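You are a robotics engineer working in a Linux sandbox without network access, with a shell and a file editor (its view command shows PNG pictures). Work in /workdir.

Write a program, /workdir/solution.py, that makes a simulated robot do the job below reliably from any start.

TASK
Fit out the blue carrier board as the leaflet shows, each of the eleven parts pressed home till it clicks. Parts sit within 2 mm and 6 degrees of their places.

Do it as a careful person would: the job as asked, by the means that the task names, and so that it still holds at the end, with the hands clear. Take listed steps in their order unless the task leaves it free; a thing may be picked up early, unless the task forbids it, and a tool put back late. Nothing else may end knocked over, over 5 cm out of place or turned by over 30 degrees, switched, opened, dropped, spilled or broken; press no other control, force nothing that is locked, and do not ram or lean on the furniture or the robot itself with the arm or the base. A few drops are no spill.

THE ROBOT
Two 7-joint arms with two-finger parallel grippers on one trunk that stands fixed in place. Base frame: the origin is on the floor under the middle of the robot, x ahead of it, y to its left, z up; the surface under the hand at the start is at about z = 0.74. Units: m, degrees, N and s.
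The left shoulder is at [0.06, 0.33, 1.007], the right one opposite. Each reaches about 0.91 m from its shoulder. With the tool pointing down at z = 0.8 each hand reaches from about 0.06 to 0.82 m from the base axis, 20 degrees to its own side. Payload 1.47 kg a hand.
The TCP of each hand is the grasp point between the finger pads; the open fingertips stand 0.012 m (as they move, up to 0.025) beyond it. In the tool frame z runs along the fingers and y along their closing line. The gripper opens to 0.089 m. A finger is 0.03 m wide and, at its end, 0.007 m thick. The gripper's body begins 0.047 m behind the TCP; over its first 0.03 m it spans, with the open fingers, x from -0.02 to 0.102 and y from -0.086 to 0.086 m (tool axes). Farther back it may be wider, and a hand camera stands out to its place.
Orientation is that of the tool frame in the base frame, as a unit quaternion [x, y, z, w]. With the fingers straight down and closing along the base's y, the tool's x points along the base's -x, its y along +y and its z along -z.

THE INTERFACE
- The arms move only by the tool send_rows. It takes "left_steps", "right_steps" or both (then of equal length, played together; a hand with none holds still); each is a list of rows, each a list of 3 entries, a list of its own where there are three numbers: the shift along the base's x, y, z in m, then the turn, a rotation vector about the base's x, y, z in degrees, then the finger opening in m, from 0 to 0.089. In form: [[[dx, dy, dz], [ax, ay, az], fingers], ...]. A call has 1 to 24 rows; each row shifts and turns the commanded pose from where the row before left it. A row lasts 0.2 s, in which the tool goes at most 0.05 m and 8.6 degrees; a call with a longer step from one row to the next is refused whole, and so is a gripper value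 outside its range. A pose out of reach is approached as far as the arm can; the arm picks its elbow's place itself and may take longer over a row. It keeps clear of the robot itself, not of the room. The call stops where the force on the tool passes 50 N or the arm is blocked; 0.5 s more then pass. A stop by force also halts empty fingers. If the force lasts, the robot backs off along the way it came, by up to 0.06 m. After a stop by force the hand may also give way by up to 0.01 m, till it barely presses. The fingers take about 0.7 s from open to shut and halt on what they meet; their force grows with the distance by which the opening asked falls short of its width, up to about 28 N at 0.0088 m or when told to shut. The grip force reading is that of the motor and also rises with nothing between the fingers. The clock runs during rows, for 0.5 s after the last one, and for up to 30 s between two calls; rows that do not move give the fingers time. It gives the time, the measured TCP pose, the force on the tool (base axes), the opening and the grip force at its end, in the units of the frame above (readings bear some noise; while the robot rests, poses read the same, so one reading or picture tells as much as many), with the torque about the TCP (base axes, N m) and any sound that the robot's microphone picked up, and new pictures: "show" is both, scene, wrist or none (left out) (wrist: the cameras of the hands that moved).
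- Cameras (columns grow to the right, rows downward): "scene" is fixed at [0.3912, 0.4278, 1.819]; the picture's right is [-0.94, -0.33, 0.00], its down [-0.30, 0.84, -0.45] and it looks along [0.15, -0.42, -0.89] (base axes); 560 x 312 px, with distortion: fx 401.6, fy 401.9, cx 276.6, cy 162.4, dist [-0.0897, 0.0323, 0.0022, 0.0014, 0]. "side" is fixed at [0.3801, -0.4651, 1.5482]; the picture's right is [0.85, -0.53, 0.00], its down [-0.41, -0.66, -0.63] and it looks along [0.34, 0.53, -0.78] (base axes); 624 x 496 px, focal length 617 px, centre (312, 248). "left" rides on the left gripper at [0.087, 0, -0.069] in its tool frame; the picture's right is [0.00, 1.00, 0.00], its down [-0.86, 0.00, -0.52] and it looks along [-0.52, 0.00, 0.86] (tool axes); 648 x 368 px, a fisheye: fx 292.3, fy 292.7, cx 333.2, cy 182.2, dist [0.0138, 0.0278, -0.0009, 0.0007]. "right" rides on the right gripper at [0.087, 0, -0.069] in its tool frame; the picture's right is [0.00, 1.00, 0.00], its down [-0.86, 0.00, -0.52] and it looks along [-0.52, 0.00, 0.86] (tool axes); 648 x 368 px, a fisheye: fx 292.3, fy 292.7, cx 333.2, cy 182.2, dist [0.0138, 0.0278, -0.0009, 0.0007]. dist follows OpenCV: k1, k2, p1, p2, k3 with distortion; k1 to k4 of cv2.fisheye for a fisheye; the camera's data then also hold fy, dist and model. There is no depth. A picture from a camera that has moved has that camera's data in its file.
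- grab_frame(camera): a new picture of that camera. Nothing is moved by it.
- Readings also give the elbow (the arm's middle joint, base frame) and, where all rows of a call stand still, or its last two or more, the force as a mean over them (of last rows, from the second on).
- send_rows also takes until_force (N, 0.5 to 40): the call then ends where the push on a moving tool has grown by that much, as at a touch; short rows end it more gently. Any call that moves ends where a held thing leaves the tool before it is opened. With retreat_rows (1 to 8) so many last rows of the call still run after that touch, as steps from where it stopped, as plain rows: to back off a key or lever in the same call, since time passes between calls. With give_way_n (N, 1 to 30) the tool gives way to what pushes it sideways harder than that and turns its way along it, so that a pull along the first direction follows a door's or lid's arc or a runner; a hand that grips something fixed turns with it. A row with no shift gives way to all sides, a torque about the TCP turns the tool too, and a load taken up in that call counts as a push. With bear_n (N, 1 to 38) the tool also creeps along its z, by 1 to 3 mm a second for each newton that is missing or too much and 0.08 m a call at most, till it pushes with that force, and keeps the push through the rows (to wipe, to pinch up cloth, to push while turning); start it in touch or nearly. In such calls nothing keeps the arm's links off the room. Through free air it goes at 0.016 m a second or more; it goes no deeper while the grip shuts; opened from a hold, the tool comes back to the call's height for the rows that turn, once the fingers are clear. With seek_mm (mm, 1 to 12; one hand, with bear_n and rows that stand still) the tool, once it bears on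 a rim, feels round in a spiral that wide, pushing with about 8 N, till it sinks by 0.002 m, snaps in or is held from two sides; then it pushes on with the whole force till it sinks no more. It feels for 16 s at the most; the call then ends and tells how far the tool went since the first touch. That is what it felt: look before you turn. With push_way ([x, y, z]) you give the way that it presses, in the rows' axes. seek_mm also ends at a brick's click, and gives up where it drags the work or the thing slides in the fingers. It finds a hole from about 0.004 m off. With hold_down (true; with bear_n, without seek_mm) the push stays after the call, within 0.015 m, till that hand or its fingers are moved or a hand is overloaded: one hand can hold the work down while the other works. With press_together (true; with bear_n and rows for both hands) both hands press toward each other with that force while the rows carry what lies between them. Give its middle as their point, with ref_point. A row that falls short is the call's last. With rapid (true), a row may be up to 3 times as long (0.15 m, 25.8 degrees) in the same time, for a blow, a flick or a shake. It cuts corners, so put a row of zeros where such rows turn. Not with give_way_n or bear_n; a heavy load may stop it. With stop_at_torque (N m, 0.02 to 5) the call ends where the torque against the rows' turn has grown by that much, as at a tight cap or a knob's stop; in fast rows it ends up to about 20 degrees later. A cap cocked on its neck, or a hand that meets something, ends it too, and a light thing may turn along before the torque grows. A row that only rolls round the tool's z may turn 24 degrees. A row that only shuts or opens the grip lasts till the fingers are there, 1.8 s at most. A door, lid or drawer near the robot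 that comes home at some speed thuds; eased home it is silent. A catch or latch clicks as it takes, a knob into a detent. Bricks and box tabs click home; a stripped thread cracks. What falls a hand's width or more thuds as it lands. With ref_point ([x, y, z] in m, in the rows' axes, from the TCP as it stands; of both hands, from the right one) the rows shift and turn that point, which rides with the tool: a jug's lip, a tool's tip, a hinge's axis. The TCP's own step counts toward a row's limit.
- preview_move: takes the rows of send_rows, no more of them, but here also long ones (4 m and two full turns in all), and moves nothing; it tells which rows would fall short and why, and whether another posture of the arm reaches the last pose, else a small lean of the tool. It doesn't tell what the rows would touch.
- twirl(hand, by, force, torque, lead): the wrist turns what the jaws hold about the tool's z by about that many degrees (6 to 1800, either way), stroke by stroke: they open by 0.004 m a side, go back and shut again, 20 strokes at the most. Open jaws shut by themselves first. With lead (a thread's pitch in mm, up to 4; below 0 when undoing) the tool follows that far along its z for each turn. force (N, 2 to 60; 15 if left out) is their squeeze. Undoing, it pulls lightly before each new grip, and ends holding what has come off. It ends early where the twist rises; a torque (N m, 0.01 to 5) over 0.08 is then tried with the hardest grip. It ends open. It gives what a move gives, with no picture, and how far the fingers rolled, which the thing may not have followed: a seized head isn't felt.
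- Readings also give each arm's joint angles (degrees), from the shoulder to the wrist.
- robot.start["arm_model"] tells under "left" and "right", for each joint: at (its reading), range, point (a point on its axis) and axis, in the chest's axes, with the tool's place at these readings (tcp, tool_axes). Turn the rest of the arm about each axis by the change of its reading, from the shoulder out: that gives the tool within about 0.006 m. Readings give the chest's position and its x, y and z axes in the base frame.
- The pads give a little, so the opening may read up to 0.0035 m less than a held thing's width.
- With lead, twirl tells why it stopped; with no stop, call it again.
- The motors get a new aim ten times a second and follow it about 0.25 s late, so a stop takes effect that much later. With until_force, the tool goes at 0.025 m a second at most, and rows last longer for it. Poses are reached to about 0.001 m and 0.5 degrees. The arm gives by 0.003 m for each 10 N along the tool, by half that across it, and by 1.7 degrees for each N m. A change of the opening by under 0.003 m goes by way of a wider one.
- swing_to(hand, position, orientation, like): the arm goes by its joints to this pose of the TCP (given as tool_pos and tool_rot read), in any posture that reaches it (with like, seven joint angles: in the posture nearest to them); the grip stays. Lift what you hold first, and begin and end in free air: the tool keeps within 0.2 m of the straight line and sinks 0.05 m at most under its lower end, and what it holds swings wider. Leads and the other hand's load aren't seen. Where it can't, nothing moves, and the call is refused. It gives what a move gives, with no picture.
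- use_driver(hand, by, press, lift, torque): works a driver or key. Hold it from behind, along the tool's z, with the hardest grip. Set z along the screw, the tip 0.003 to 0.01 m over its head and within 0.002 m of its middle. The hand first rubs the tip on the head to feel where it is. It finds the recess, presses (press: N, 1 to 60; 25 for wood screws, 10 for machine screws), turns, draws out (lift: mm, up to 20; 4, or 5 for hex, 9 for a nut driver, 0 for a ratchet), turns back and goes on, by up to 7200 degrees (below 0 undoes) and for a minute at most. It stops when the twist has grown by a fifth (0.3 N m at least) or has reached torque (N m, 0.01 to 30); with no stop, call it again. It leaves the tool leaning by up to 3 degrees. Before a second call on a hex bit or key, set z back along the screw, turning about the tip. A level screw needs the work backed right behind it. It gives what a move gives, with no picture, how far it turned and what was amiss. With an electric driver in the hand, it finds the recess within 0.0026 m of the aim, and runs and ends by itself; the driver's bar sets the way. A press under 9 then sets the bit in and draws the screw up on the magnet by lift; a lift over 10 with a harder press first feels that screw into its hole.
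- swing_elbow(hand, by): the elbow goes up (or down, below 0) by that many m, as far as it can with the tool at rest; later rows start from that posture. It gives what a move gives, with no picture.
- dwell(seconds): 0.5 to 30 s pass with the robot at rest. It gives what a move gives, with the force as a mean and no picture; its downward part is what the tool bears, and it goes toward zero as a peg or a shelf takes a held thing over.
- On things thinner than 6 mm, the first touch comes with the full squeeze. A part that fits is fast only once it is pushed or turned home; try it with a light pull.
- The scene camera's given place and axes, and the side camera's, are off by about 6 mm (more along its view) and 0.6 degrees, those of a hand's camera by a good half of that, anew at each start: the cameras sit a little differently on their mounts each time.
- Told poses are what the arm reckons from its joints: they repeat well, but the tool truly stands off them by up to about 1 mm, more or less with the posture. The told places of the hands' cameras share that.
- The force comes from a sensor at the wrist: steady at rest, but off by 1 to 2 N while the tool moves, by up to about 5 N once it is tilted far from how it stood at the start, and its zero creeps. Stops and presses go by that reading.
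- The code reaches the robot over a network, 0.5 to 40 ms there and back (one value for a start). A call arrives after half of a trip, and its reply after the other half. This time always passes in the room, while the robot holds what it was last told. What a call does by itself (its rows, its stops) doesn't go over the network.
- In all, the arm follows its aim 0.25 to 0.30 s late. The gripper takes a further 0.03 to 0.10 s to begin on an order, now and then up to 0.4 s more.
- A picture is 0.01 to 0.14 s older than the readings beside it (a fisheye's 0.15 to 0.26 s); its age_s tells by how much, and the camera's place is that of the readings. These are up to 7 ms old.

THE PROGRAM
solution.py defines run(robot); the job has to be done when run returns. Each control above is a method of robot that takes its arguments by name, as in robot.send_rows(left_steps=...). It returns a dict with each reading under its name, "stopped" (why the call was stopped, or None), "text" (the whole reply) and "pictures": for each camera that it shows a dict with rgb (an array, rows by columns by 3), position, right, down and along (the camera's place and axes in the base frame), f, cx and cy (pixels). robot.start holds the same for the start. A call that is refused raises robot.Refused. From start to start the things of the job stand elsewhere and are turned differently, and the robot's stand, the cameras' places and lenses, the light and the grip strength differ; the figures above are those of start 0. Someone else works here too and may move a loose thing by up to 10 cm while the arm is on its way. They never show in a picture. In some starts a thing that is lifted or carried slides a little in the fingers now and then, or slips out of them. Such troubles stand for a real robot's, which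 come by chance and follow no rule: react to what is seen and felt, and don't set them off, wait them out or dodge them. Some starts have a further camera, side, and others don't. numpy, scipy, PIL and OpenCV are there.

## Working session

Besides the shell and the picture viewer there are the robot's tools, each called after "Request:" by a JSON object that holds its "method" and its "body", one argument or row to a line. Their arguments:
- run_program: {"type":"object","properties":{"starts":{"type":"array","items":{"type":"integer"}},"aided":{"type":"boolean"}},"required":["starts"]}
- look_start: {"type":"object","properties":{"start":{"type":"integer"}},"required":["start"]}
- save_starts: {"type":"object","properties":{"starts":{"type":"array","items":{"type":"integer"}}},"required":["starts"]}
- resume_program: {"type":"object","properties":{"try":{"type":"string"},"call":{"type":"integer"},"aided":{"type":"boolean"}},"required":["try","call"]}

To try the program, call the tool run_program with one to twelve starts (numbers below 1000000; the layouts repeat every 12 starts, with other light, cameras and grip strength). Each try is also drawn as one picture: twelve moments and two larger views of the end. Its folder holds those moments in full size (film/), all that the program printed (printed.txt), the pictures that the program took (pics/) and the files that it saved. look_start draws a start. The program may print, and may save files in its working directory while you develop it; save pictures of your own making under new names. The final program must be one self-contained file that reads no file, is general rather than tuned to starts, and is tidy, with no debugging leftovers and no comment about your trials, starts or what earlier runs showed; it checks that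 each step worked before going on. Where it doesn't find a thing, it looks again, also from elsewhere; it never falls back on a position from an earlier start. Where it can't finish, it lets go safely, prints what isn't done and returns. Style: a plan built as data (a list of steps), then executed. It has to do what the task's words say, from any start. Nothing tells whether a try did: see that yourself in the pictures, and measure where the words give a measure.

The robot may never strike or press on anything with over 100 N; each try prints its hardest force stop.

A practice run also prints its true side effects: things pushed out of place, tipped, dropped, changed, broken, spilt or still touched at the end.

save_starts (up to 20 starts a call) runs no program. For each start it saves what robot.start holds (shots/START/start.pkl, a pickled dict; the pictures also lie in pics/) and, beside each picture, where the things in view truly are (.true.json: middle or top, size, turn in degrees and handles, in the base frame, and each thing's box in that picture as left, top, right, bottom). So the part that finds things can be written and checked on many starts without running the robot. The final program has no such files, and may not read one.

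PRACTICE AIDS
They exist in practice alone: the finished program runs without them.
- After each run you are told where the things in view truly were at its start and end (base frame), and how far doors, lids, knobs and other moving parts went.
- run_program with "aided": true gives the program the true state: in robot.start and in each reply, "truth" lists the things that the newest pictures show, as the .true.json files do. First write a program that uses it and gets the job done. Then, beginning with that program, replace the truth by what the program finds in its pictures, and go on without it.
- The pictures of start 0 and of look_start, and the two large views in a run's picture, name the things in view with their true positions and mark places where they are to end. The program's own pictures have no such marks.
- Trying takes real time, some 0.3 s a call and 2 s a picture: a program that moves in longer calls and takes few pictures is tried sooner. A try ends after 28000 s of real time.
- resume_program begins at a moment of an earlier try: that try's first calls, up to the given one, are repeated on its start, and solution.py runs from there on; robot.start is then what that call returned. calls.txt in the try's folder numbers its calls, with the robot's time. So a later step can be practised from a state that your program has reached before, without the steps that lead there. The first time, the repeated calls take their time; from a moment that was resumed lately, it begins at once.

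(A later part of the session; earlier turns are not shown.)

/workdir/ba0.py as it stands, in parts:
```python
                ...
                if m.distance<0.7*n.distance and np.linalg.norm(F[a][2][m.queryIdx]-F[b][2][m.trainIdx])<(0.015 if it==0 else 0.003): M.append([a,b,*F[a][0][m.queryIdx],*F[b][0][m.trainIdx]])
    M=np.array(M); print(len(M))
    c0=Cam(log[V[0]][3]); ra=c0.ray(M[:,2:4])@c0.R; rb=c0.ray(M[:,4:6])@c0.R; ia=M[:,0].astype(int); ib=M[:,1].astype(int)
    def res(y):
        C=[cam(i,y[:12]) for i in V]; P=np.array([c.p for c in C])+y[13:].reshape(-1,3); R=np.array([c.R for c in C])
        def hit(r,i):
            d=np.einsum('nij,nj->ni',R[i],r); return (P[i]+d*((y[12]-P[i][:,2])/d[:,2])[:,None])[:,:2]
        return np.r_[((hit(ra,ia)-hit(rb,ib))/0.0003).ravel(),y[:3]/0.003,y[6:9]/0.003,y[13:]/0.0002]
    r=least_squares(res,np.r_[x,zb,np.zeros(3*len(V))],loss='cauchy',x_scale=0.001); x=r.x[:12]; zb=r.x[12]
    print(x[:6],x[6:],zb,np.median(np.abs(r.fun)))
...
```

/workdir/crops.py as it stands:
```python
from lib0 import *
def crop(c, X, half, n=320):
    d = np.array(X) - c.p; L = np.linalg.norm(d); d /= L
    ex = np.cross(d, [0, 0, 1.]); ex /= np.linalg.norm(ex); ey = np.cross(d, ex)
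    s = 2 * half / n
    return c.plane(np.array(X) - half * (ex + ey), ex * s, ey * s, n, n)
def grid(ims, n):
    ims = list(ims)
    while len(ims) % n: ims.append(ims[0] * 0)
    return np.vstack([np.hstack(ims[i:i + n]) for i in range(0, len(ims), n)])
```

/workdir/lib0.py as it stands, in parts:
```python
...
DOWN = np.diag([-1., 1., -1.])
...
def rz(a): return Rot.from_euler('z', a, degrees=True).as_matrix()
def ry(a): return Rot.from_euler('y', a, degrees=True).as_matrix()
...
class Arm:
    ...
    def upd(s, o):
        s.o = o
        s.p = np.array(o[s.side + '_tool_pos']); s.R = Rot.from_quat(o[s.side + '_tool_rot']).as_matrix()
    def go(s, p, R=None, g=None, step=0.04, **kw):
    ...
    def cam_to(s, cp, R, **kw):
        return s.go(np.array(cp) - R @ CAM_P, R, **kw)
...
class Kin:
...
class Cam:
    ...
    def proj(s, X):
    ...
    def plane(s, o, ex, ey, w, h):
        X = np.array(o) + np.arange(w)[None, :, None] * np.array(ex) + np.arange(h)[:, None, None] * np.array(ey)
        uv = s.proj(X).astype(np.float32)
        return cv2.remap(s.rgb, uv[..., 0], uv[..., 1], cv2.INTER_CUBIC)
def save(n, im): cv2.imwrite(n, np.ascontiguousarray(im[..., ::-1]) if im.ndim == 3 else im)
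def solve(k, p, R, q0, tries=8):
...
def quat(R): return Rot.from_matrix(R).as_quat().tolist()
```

View /workdir/v/a.png

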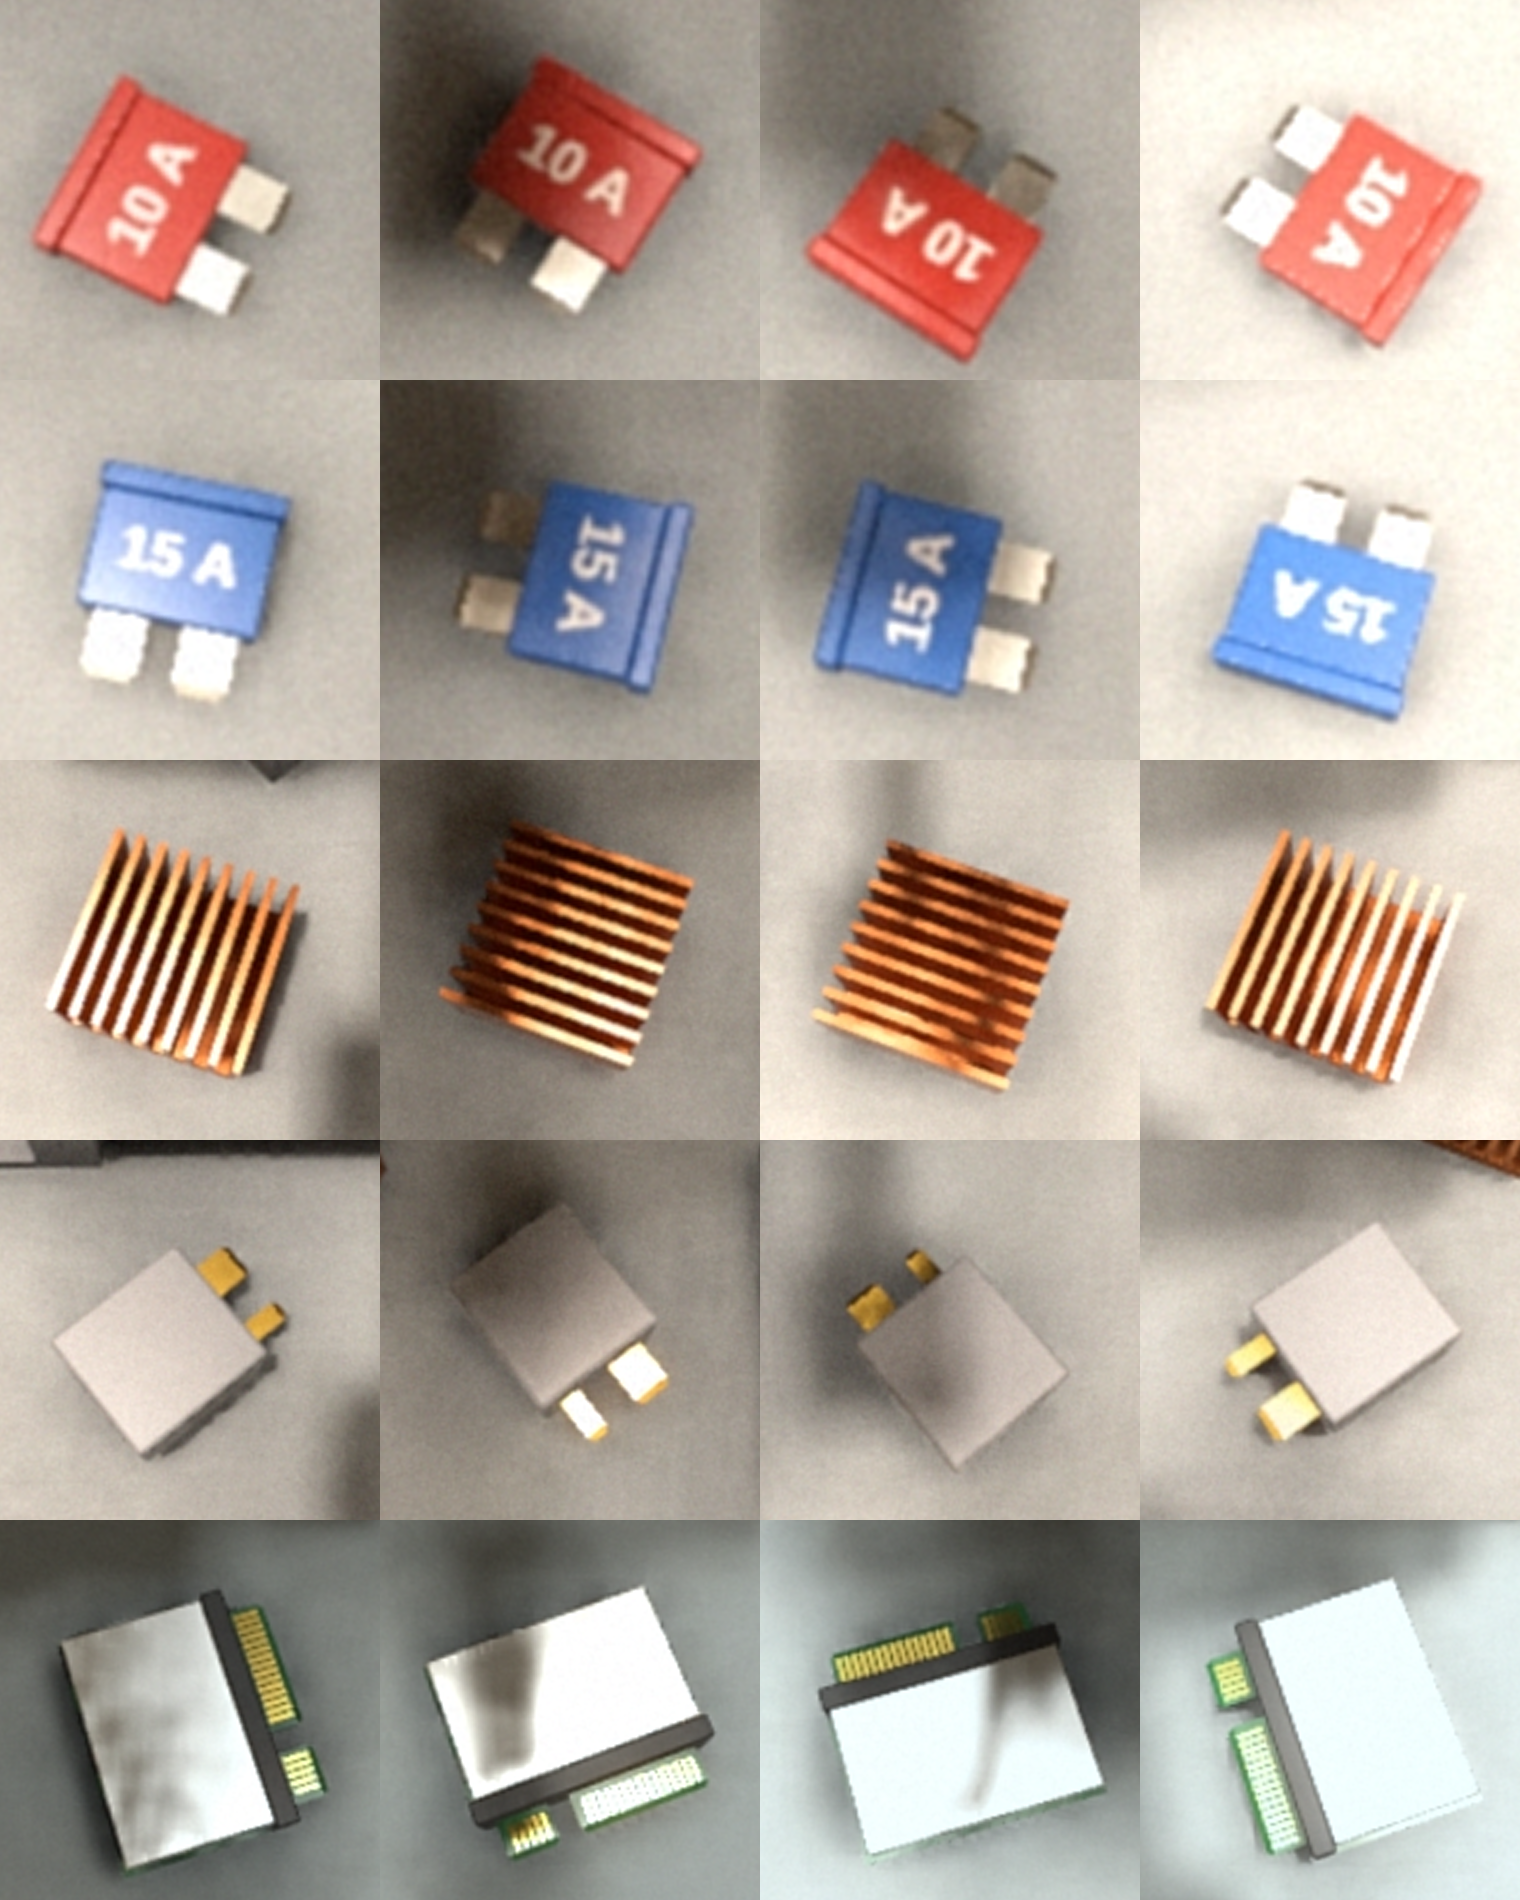

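```bash
cd /workdir; python3 - <<'EOF'
s=open('ba0.py').read()
s=s.replace("return (P[i]+d*((y[12]-P[i][:,2])/d[:,2])[:,None])[:,:2]","return (P[i]+d*((y[12]-P[i][:,2])/d[:,2])[:,None])")
s=s.replace("return np.r_[((hit(ra,ia)-hit(rb,ib))/0.0003).ravel(),y[:3]/0.003,y[6:9]/0.003,y[13:]/0.0002]",
"d=np.einsum('nji,nj->ni',R[ib],hit(ra,ia)-P[ib]); d/=np.linalg.norm(d,axis=1)[:,None]; e=(d-rb)*292; e=e/(1+(e**2).sum(1)[:,None]/(4 if it==0 else .5))**.25\n        return np.r_[e.ravel(),y[:3]/0.001,y[6:9]/0.001,y[13:]/0.0002]")
s=s.replace("loss='cauchy',","max_nfev=12,").replace("M=np.array(M);","M=np.array(M)[::3];")
open('ba0.py','w').write(s)
EOF
rm v/a.png; time python3 ba0.py
```

```text
4974
[ 0.0011  0.0036 -0.0024  0.0025 -0.004   0.0014] [-0.0011 -0.0001  0.0045 -0.003   0.0067 -0.0041] 0.7594677882481852 0.20147599323571175
4308
[ 0.0011  0.0036 -0.0024  0.0018 -0.0038  0.0016] [-0.0011 -0.0002  0.0044 -0.004   0.007  -0.0041] 0.759369147327775 0.14093410591228028
[[-0.3659 -0.4135 -0.513  -0.3605 -0.3324 -0.2595 -0.3578 -0.4598 -0.2121 -0.2242 -0.1633 -0.3692 -0.3311 -0.5401 -0.2202 -0.342  -0.1023  0.2234
   0.4478  0.1108  0.2504  0.3494  0.3788  0.4962  0.4114  0.4062  0.3575  0.3711  0.5092  0.3844  0.4498  0.4204]
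 [-0.7798 -0.7591 -0.9491 -0.6096 -0.6172 -0.8993 -0.7153 -0.7984 -0.3043 -0.7618 -0.6865 -0.5978 -0.6448 -0.6649 -0.6213 -0.652  -0.527   0.7762
   0.6082  0.7548  0.5168  0.885   0.6887  0.9753  0.6675  0.7296  0.6909  0.9268  0.6533  0.9481  0.8432  0.9238]
 [ 0.0641 -0.1739 -0.0647  0.1156 -0.1881 -0.093   0.0481 -0.1787 -0.2709 -0.0485  0.0646  0.1093 -0.0523  0.15    0.2091  0.1066  0.0182  0.2215
   0.3525 -0.037   0.1351 -0.3669 -0.023  -0.1687 -0.0506  0.0417  0.084  -0.0237 -0.0503  0.0762 -0.045   0.0389]]
real	0m48.079s
user	0m53.586s
sys	0m4.091s
```

View /workdir/v/a.png

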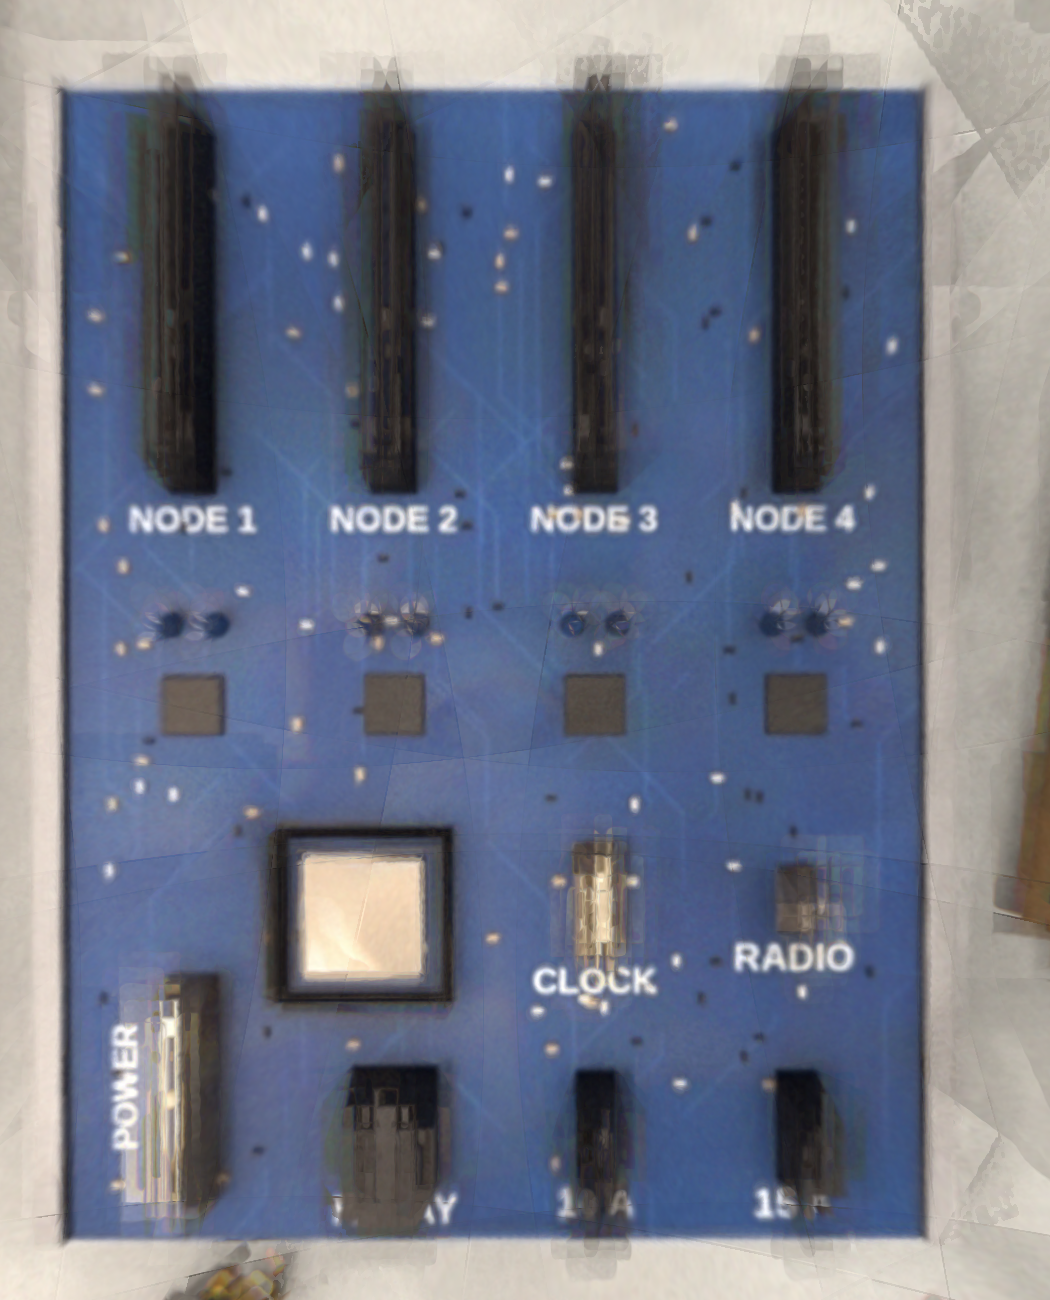

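```bash
cd /workdir
cat lib0.py > solution.py; cat >> solution.py <<'EOF'
def run(robot):
    log = []
    arms = {s: Arm(robot, s) for s in ('left', 'right')}
    kin = {s: Kin(robot.start, s) for s in arms}
    def swing(side, p, R):
        a = arms[side]
        q = solve(kin[side], p, R, np.radians(a.o[side + '_joint angles']))
        a.upd(robot.swing_to(hand=side, position=list(map(float, p)), orientation=quat(R), like=np.degrees(q).tolist()))
    def shot(side, name):
        o0 = robot.dwell(seconds=0.5)
        o = robot.grab_frame(camera=side)
        log.append((side, name, {k: v for k, v in o0.items() if k not in ('pictures', 'truth')}, o['pictures'][side], o.get('truth')))
    L, Rr = arms['left'], arms['right']
    swing('right', [0.40, -0.08, 0.93], DOWN)
    swing('left', [0.40, 0.12, 0.93], rz(-90) @ ry(-50) @ DOWN)
    L.cam_to([0.40, 0.13, 0.95], rz(-90) @ ry(-40) @ DOWN)
    print(L.o['text'])
    for yaw in (0, 90, 180):
        Rr.go([0.40, -0.08, 0.93], rz(yaw) @ DOWN)
        for g in (0.089, 0.045, 0.02, 0.0):
            Rr.go(Rr.p, Rr.R, g); shot('left', f'{yaw} {g}')
            if yaw == 0: shot('right', f'own {g}')
    Rr.go([0.40, -0.08, 0.93], DOWN)
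    L.go([0.40, 0.25, 0.95], rz(-90) @ DOWN)
    Rr.go([0.36, -0.2, 0.79], DOWN)
    for g in (0.089, 0.07, 0.045, 0.03, 0.02, 0.01, 0.0):
        Rr.go([0.36, -0.2, 0.775], DOWN, g); robot.dwell(seconds=0.5)
        o = Rr.go([0.36, -0.2, 0.745], DOWN, step=0.002, until_force=3)
        o = robot.dwell(seconds=0.5); Rr.upd(o)
        print(g, o['right_grip_width'], o['right_tool_pos'], o['right_wrist_force'])
        Rr.go([0.36, -0.2, 0.775], DOWN)
    pickle.dump(log, open('log.pkl', 'wb'))
EOF
```

```text
(no output)
```

Request:
{"method": "run_program", "body": {
  "starts": [8],
  "aided": true
}}

```text
start 8: the program ran to its end; ended at 94 s after 88 calls; force stops 0; side effects: none; picture: runs/005_start8/film.png
truly, at the start (base frame, m): red node module middle [0.717, 0.103, 0.77], turned -90.0 degrees; yellow node module middle [0.622, 0.145, 0.77], turned -90.0 degrees; green node module middle [0.717, 0.145, 0.77], turned -90.0 degrees; orange node module middle [0.622, 0.103, 0.77], turned -90.0 degrees; clock card middle [0.637, -0.192, 0.765], turned -98.0 degrees; purple radio stick middle [0.631, -0.233, 0.767], turned -98.0 degrees; power module middle [0.416, 0.126, 0.746], turned -17.0 degrees; grey relay middle [0.437, 0.025, 0.748], turned 132.0 degrees; red fuse middle [0.411, -0.141, 0.743], turned 59.0 degrees; blue fuse middle [0.387, -0.084, 0.743], turned -14.0 degrees; copper chip cooler middle [0.383, 0.049, 0.749], turned -21.0 degrees; yellow deck middle [0.527, -0.33, 0.757], turned -93.0 degrees; card holder middle [0.594, -0.207, 0.747], turned -98.0 degrees; yellow patch lead middle [0.53, 0.233, 0.743]; red patch lead middle [0.529, 0.317, 0.743]; yellow patch plug middle [0.621, 0.254, 0.746], turned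 -90.0 degrees
truly, at the end (base frame, m): red node module middle [0.717, 0.103, 0.77], turned -90.0 degrees; yellow node module middle [0.622, 0.145, 0.77], turned -90.0 degrees; green node module middle [0.717, 0.145, 0.77], turned -90.0 degrees; orange node module middle [0.622, 0.103, 0.77], turned -90.0 degrees; clock card middle [0.637, -0.192, 0.765], turned -98.0 degrees; purple radio stick middle [0.631, -0.233, 0.767], turned -98.0 degrees; power module middle [0.416, 0.126, 0.746], turned -17.0 degrees; grey relay middle [0.437, 0.025, 0.748], turned 132.0 degrees; red fuse middle [0.411, -0.141, 0.743], turned 59.0 degrees; blue fuse middle [0.387, -0.084, 0.743], turned -14.0 degrees; copper chip cooler middle [0.383, 0.049, 0.749], turned -21.0 degrees; yellow deck middle [0.527, -0.33, 0.757], turned -93.0 degrees; card holder middle [0.594, -0.207, 0.747], turned -98.0 degrees; yellow patch lead middle [0.53, 0.233, 0.743]; red patch lead middle [0.529, 0.317, 0.743]; blue patch lead middle [0.529, 0.402, 0.743]
t: 7.8
left_tool_pos: [0.4003, 0.018, 0.9538]
left_tool_rot: [0.666, 0.665, -0.24, 0.238]
left_wrist_force: [0.0, 0.1, -0.3]
left_torque: [-0.06, 0.0, 0.01]
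left_grip_width: 0.0888
left_grasp_force: 0.1
left_joint angles: [39.4, -11.2, -7.6, 140.0, 52.5, 41.1, 83.8]
left_elbow: [0.06, 0.3389, 1.305]
right_tool_pos: [0.4003, -0.0807, 0.93]
right_tool_rot: [0.001, 1.0, 0.001, -0.001]
right_wrist_force: [0.2, -0.1, -0.1]
right_torque: [0.02, 0.03, 0.0]
right_grip_width: 0.0888
right_grasp_force: 0.1
right_joint angles: [89.6, -10.7, -51.5, 130.4, -9.9, 56.7, -135.9]
right_elbow: [0.1009, -0.3521, 1.301]
left joints allow a turn about the tool's z of: [260.0, -90.0]
chest position: [0.0, 0.0, 1.007]
chest axes: [[1.0, 0.0, -0.0001], [0.0, 1.0, 0.0], [0.0001, 0.0, 1.0]]
stopped stopped in row 14 (right hand): the force on the tool changed by as much as was asked; the commanded pose now lies on the row's line, as far along as the tool got
0.089 0.0888 [0.3607, -0.2, 0.7524] [0.1, -0.4, 0.4]
stopped stopped in row 11 (right hand): the force on the tool changed by as much as was asked; the commanded pose now lies on the row's line, as far along as the tool got
0.07 0.07 [0.3599, -0.1997, 0.759] [0.4, -0.6, 1.0]
stopped stopped in row 8 (right hand): the force on the tool changed by as much as was asked; the commanded pose now lies on the row's line, as far along as the tool got
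0.045 0.0448 [0.3603, -0.2, 0.7638] [0.2, -0.4, 0.4]
stopped stopped in row 8 (right hand): the force on the tool changed by as much as was asked; the commanded pose now lies on the row's line, as far along as the tool got
0.03 0.03 [0.3603, -0.2005, 0.7653] [0.2, -0.3, 0.2]
stopped stopped in row 7 (right hand): the force on the tool changed by as much as was asked; the commanded pose now lies on the row's line, as far along as the tool got
0.02 0.0199 [0.36, -0.2, 0.7655] [0.2, -0.1, 0.3]
stopped stopped in row 7 (right hand): the force on the tool changed by as much as was asked; the commanded pose now lies on the row's line, as far along as the tool got
0.01 0.0095 [0.3607, -0.1998, 0.7654] [0.1, -0.3, 0.4]
stopped stopped in row 7 (right hand): the force on the tool changed by as much as was asked; the commanded pose now lies on the row's line, as far along as the tool got
0.0 0.0 [0.3601, -0.1997, 0.7645] [0.1, -0.5, 0.3]
```

```bash
cd /workdir; cat > g0.py <<'EOF'
from crops import *
log=pickle.load(open('runs/005_start8/log.pkl','rb'))
x,V=pickle.load(open('ba0.pkl','rb'))
def cam(l):
    c=Cam(l[3]); k=0 if l[0]=='left' else 6
    c.p=c.p+c.R@x[k:k+3]; c.R=c.R@Rot.from_rotvec(x[k+3:k+6]).as_matrix(); return c
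D={l[1]:l for l in log}
def rect(name,ax,off,x0,x1,z0,z1,S):
    l=D[name]; p=np.array(l[2]['right_tool_pos']); R=Rot.from_quat(l[2]['right_tool_rot']).as_matrix()
    e=R[:,ax]; n=R[:,1-ax]
    im=cam(l).plane(p+n*off+e*x0+R[:,2]*z0,e*S,R[:,2]*S,int(round((x1-x0)/S)),int(round((z1-z0)/S)))
    im=(255*(im/255.)**0.6).astype(np.uint8)
    st=0.01 if S<0.0002 else 0.02
    for v in np.arange(-0.2,0.2,st):
        a=int(round((v-x0)/S)); b=int(round((v-z0)/S)); col=(255,0,0) if abs(v)<1e-6 else (255,255,0)
        im[::6,a if 0<=a<im.shape[1] else 0]=col; im[b if 0<=b<im.shape[0] else 0,::6]=col
    return im
a=grid([rect('0 0.0',0,0.0,-0.1,0.12,-0.14,0.04,0.00035),rect('90 0.089',1,0.0,-0.11,0.11,-0.14,0.04,0.00035),rect('90 0.02',1,0.0,-0.11,0.11,-0.14,0.04,0.00035)],3)
b=grid([rect('0 0.089',0,-0.0445,-0.033,0.033,-0.04,0.035,0.000105),rect('90 0.02',1,0.014,-0.033,0.033,-0.04,0.035,0.000105),np.pad(cv2.resize(D['own 0.02'][3]['rgb'][100:,220:450],(629,714),interpolation=cv2.INTER_CUBIC),0)],3)
save('v/a.png',np.vstack([a,b]))
EOF
python3 g0.py
```

```text
(no output)
```

View /workdir/v/a.png

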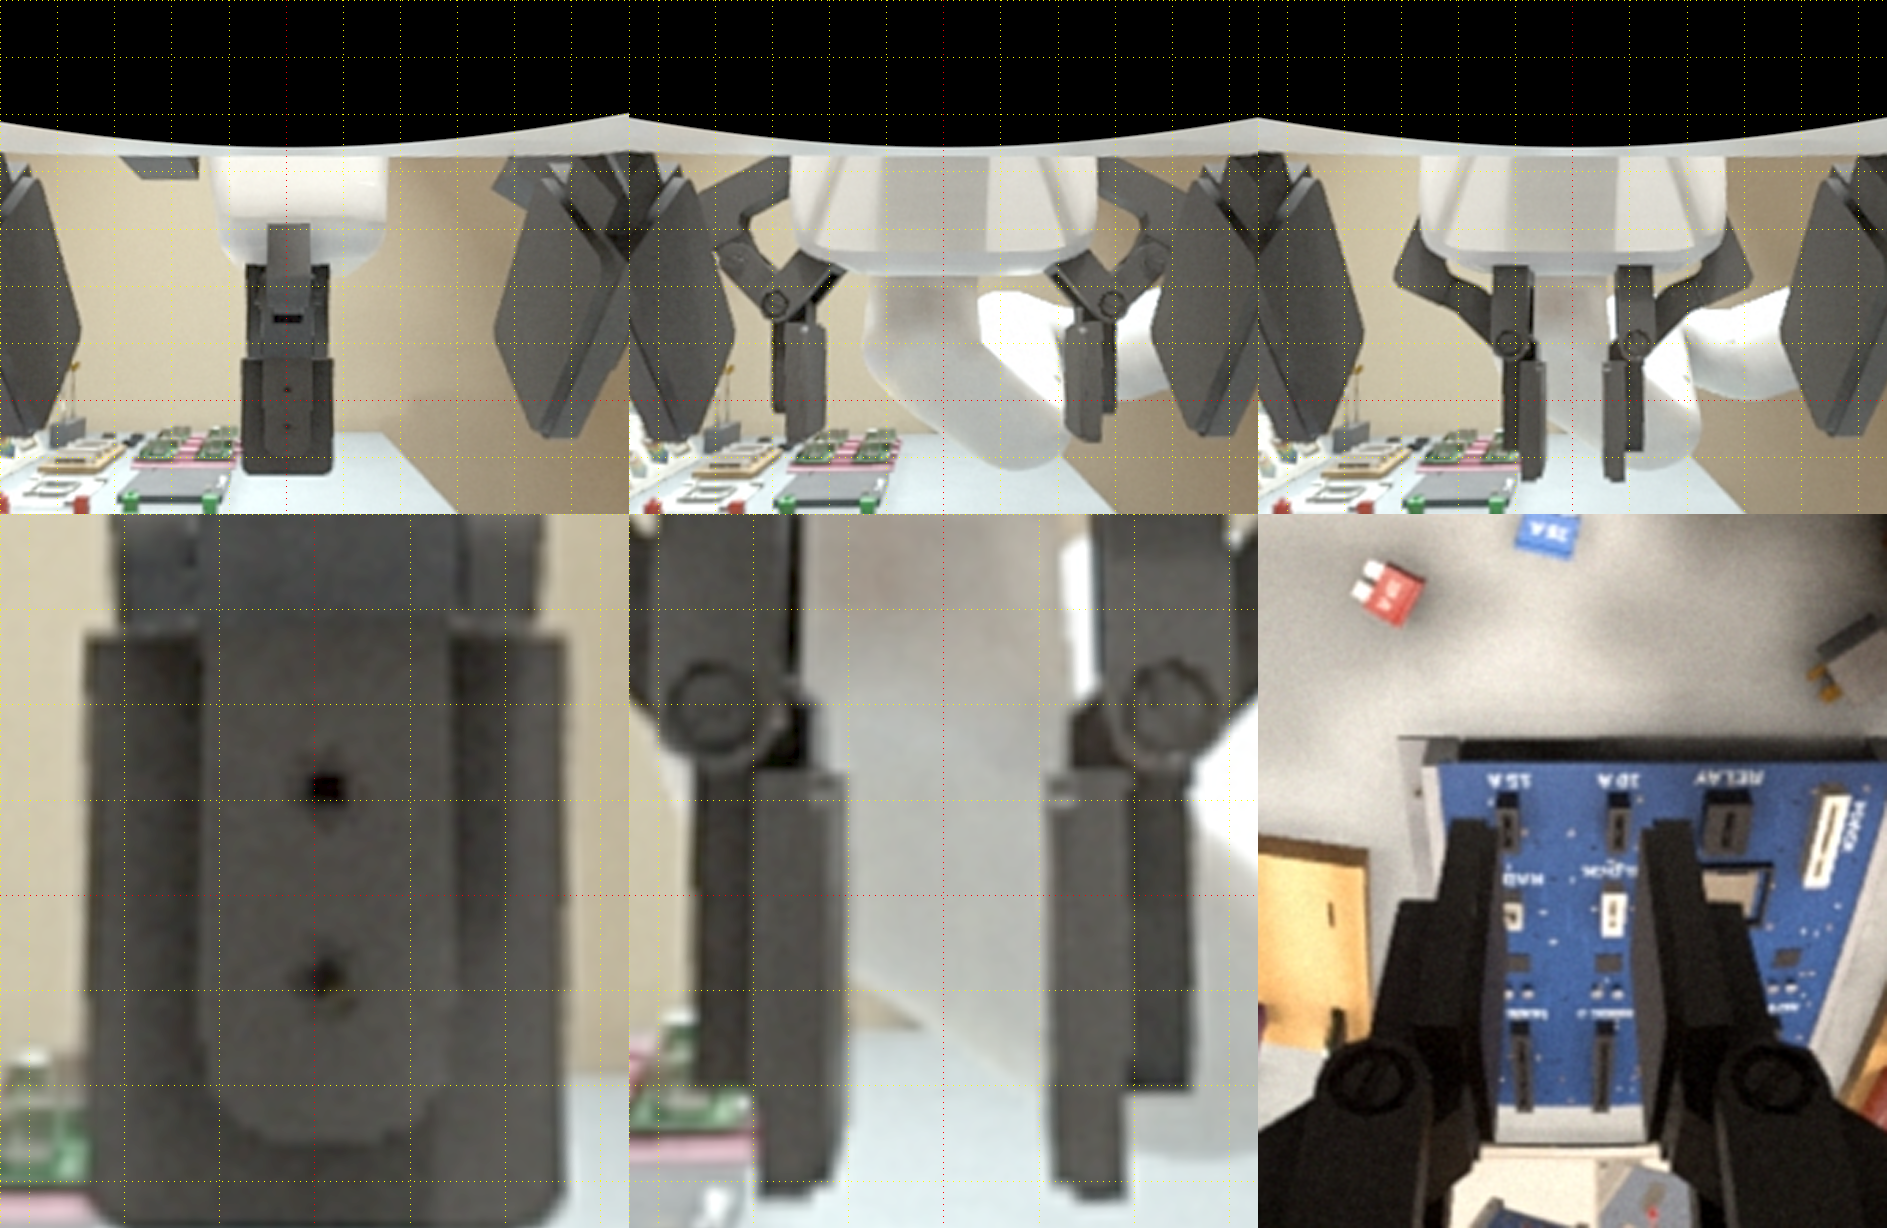

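```bash
cd /workdir
cat > s0.py <<'EOF'
from crops import *
log=pickle.load(open('runs/004_start8/log.pkl','rb'))
x,V=pickle.load(open('ba0.pkl','rb'))
def cam(j):
    l=log[V[j]]; c=Cam(l[3]); k=0 if l[0]=='left' else 6
    c.p=c.p+c.R@x[k:k+3]+x[13:].reshape(-1,3)[j]; c.R=c.R@Rot.from_rotvec(x[k+3:k+6]).as_matrix(); return c
C=[cam(j) for j in range(len(V))]
B=np.array([0.5872,-0.0388,x[12]])
out=[]
for name,cx,cy,hx in [('node',72,20,45),('node3',72,-20,45),('power',-85,60,45),('relay',-93,20,20),('f10',-92,-20,20),('clock',-47,-20,20),('radio',-47,-60,20),('cool',-50,26,20)]:
    c0=B+[cx/1e3,cy/1e3,0]
    cs=sorted([c for c in C if (np.abs(c.proj(c0)-[324,150])<[300,110]).all()],key=lambda c:np.linalg.norm(c.p-c0))[:10]
    res=[]
    for h in np.arange(2,15,0.5):
        S=0.00025; w=8 if name!='cool' else 20
        ims=np.array([cv2.GaussianBlur(np.log(c.plane(c0+[-hx/1e3,w/1e3,h/1e3],[S,0,0],[0,-S,0],hx*8,w*8)[...,2].astype(np.float32)+15),(0,0),1) for c in cs])
        g=np.array([i-cv2.GaussianBlur(i,(0,0),5) for i in ims]); res.append((np.abs(np.median(g,0)).mean(),h))
    h=max(res)[1]; print(name,sorted(res)[-3:])
    S=0.00006 if hx==20 else 0.000075; w=13 if name!='cool' else 19
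    cs=sorted(cs,key=lambda c:np.linalg.norm((c.p-c0)[:2]))[:5]
    im=np.median([c.plane(c0+[-hx/1e3,w/1e3,h/1e3],[S,0,0],[0,-S,0],int(2*hx/1e3/S),int(2*w/1e3/S)) for c in cs],0)
    im=(255*(im/255)**(0.5 if name[0] in 'nrf' and name!='radio' else 1)).astype(np.uint8)
    for v in range(-hx,hx,5): im[:12,int((v+hx)/1e3/S)]=(255,255,0) if v else (255,0,0)
    for v in range(-10,11,5): im[int((v+w)/1e3/S),:12]=(255,255,0) if v else (255,0,0)
    out.append(im)
P=np.zeros((1350,1900,3),np.uint8)
for im,(a,b) in zip(out,[(0,0),None or (0,0),(0,350),(0,700),(670,700),(1230,0),(1230,440),(1230,880)]): P[b:b+im.shape[0],a:a+im.shape[1]]=im[:1350-b,:1900-a]
save('v/a.png',P)
EOF
python3 s0.py
```

```text
node [(np.float32(0.09465572), np.float64(8.0)), (np.float32(0.095048204), np.float64(7.0)), (np.float32(0.09534796), np.float64(7.5))]
node3 [(np.float32(0.078810565), np.float64(8.5)), (np.float32(0.079698026), np.float64(7.5)), (np.float32(0.07979001), np.float64(8.0))]
power [(np.float32(0.069127664), np.float64(10.0)), (np.float32(0.07136874), np.float64(9.5)), (np.float32(0.071393766), np.float64(9.0))]
relay [(np.float32(0.05752318), np.float64(10.0)), (np.float32(0.06018142), np.float64(10.5)), (np.float32(0.06024354), np.float64(11.0))]
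f10 [(np.float32(0.059632875), np.float64(9.0)), (np.float32(0.06361745), np.float64(2.5)), (np.float32(0.06690044), np.float64(2.0))]
clock [(np.float32(0.085093744), np.float64(9.0)), (np.float32(0.08552719), np.float64(8.0)), (np.float32(0.086530276), np.float64(8.5))]
radio [(np.float32(0.054238092), np.float64(8.5)), (np.float32(0.05470208), np.float64(9.5)), (np.float32(0.05479554), np.float64(9.0))]
cool [(np.float32(0.081415385), np.float64(3.0)), (np.float32(0.085248984), np.float64(2.5)), (np.float32(0.08946646), np.float64(2.0))]
```

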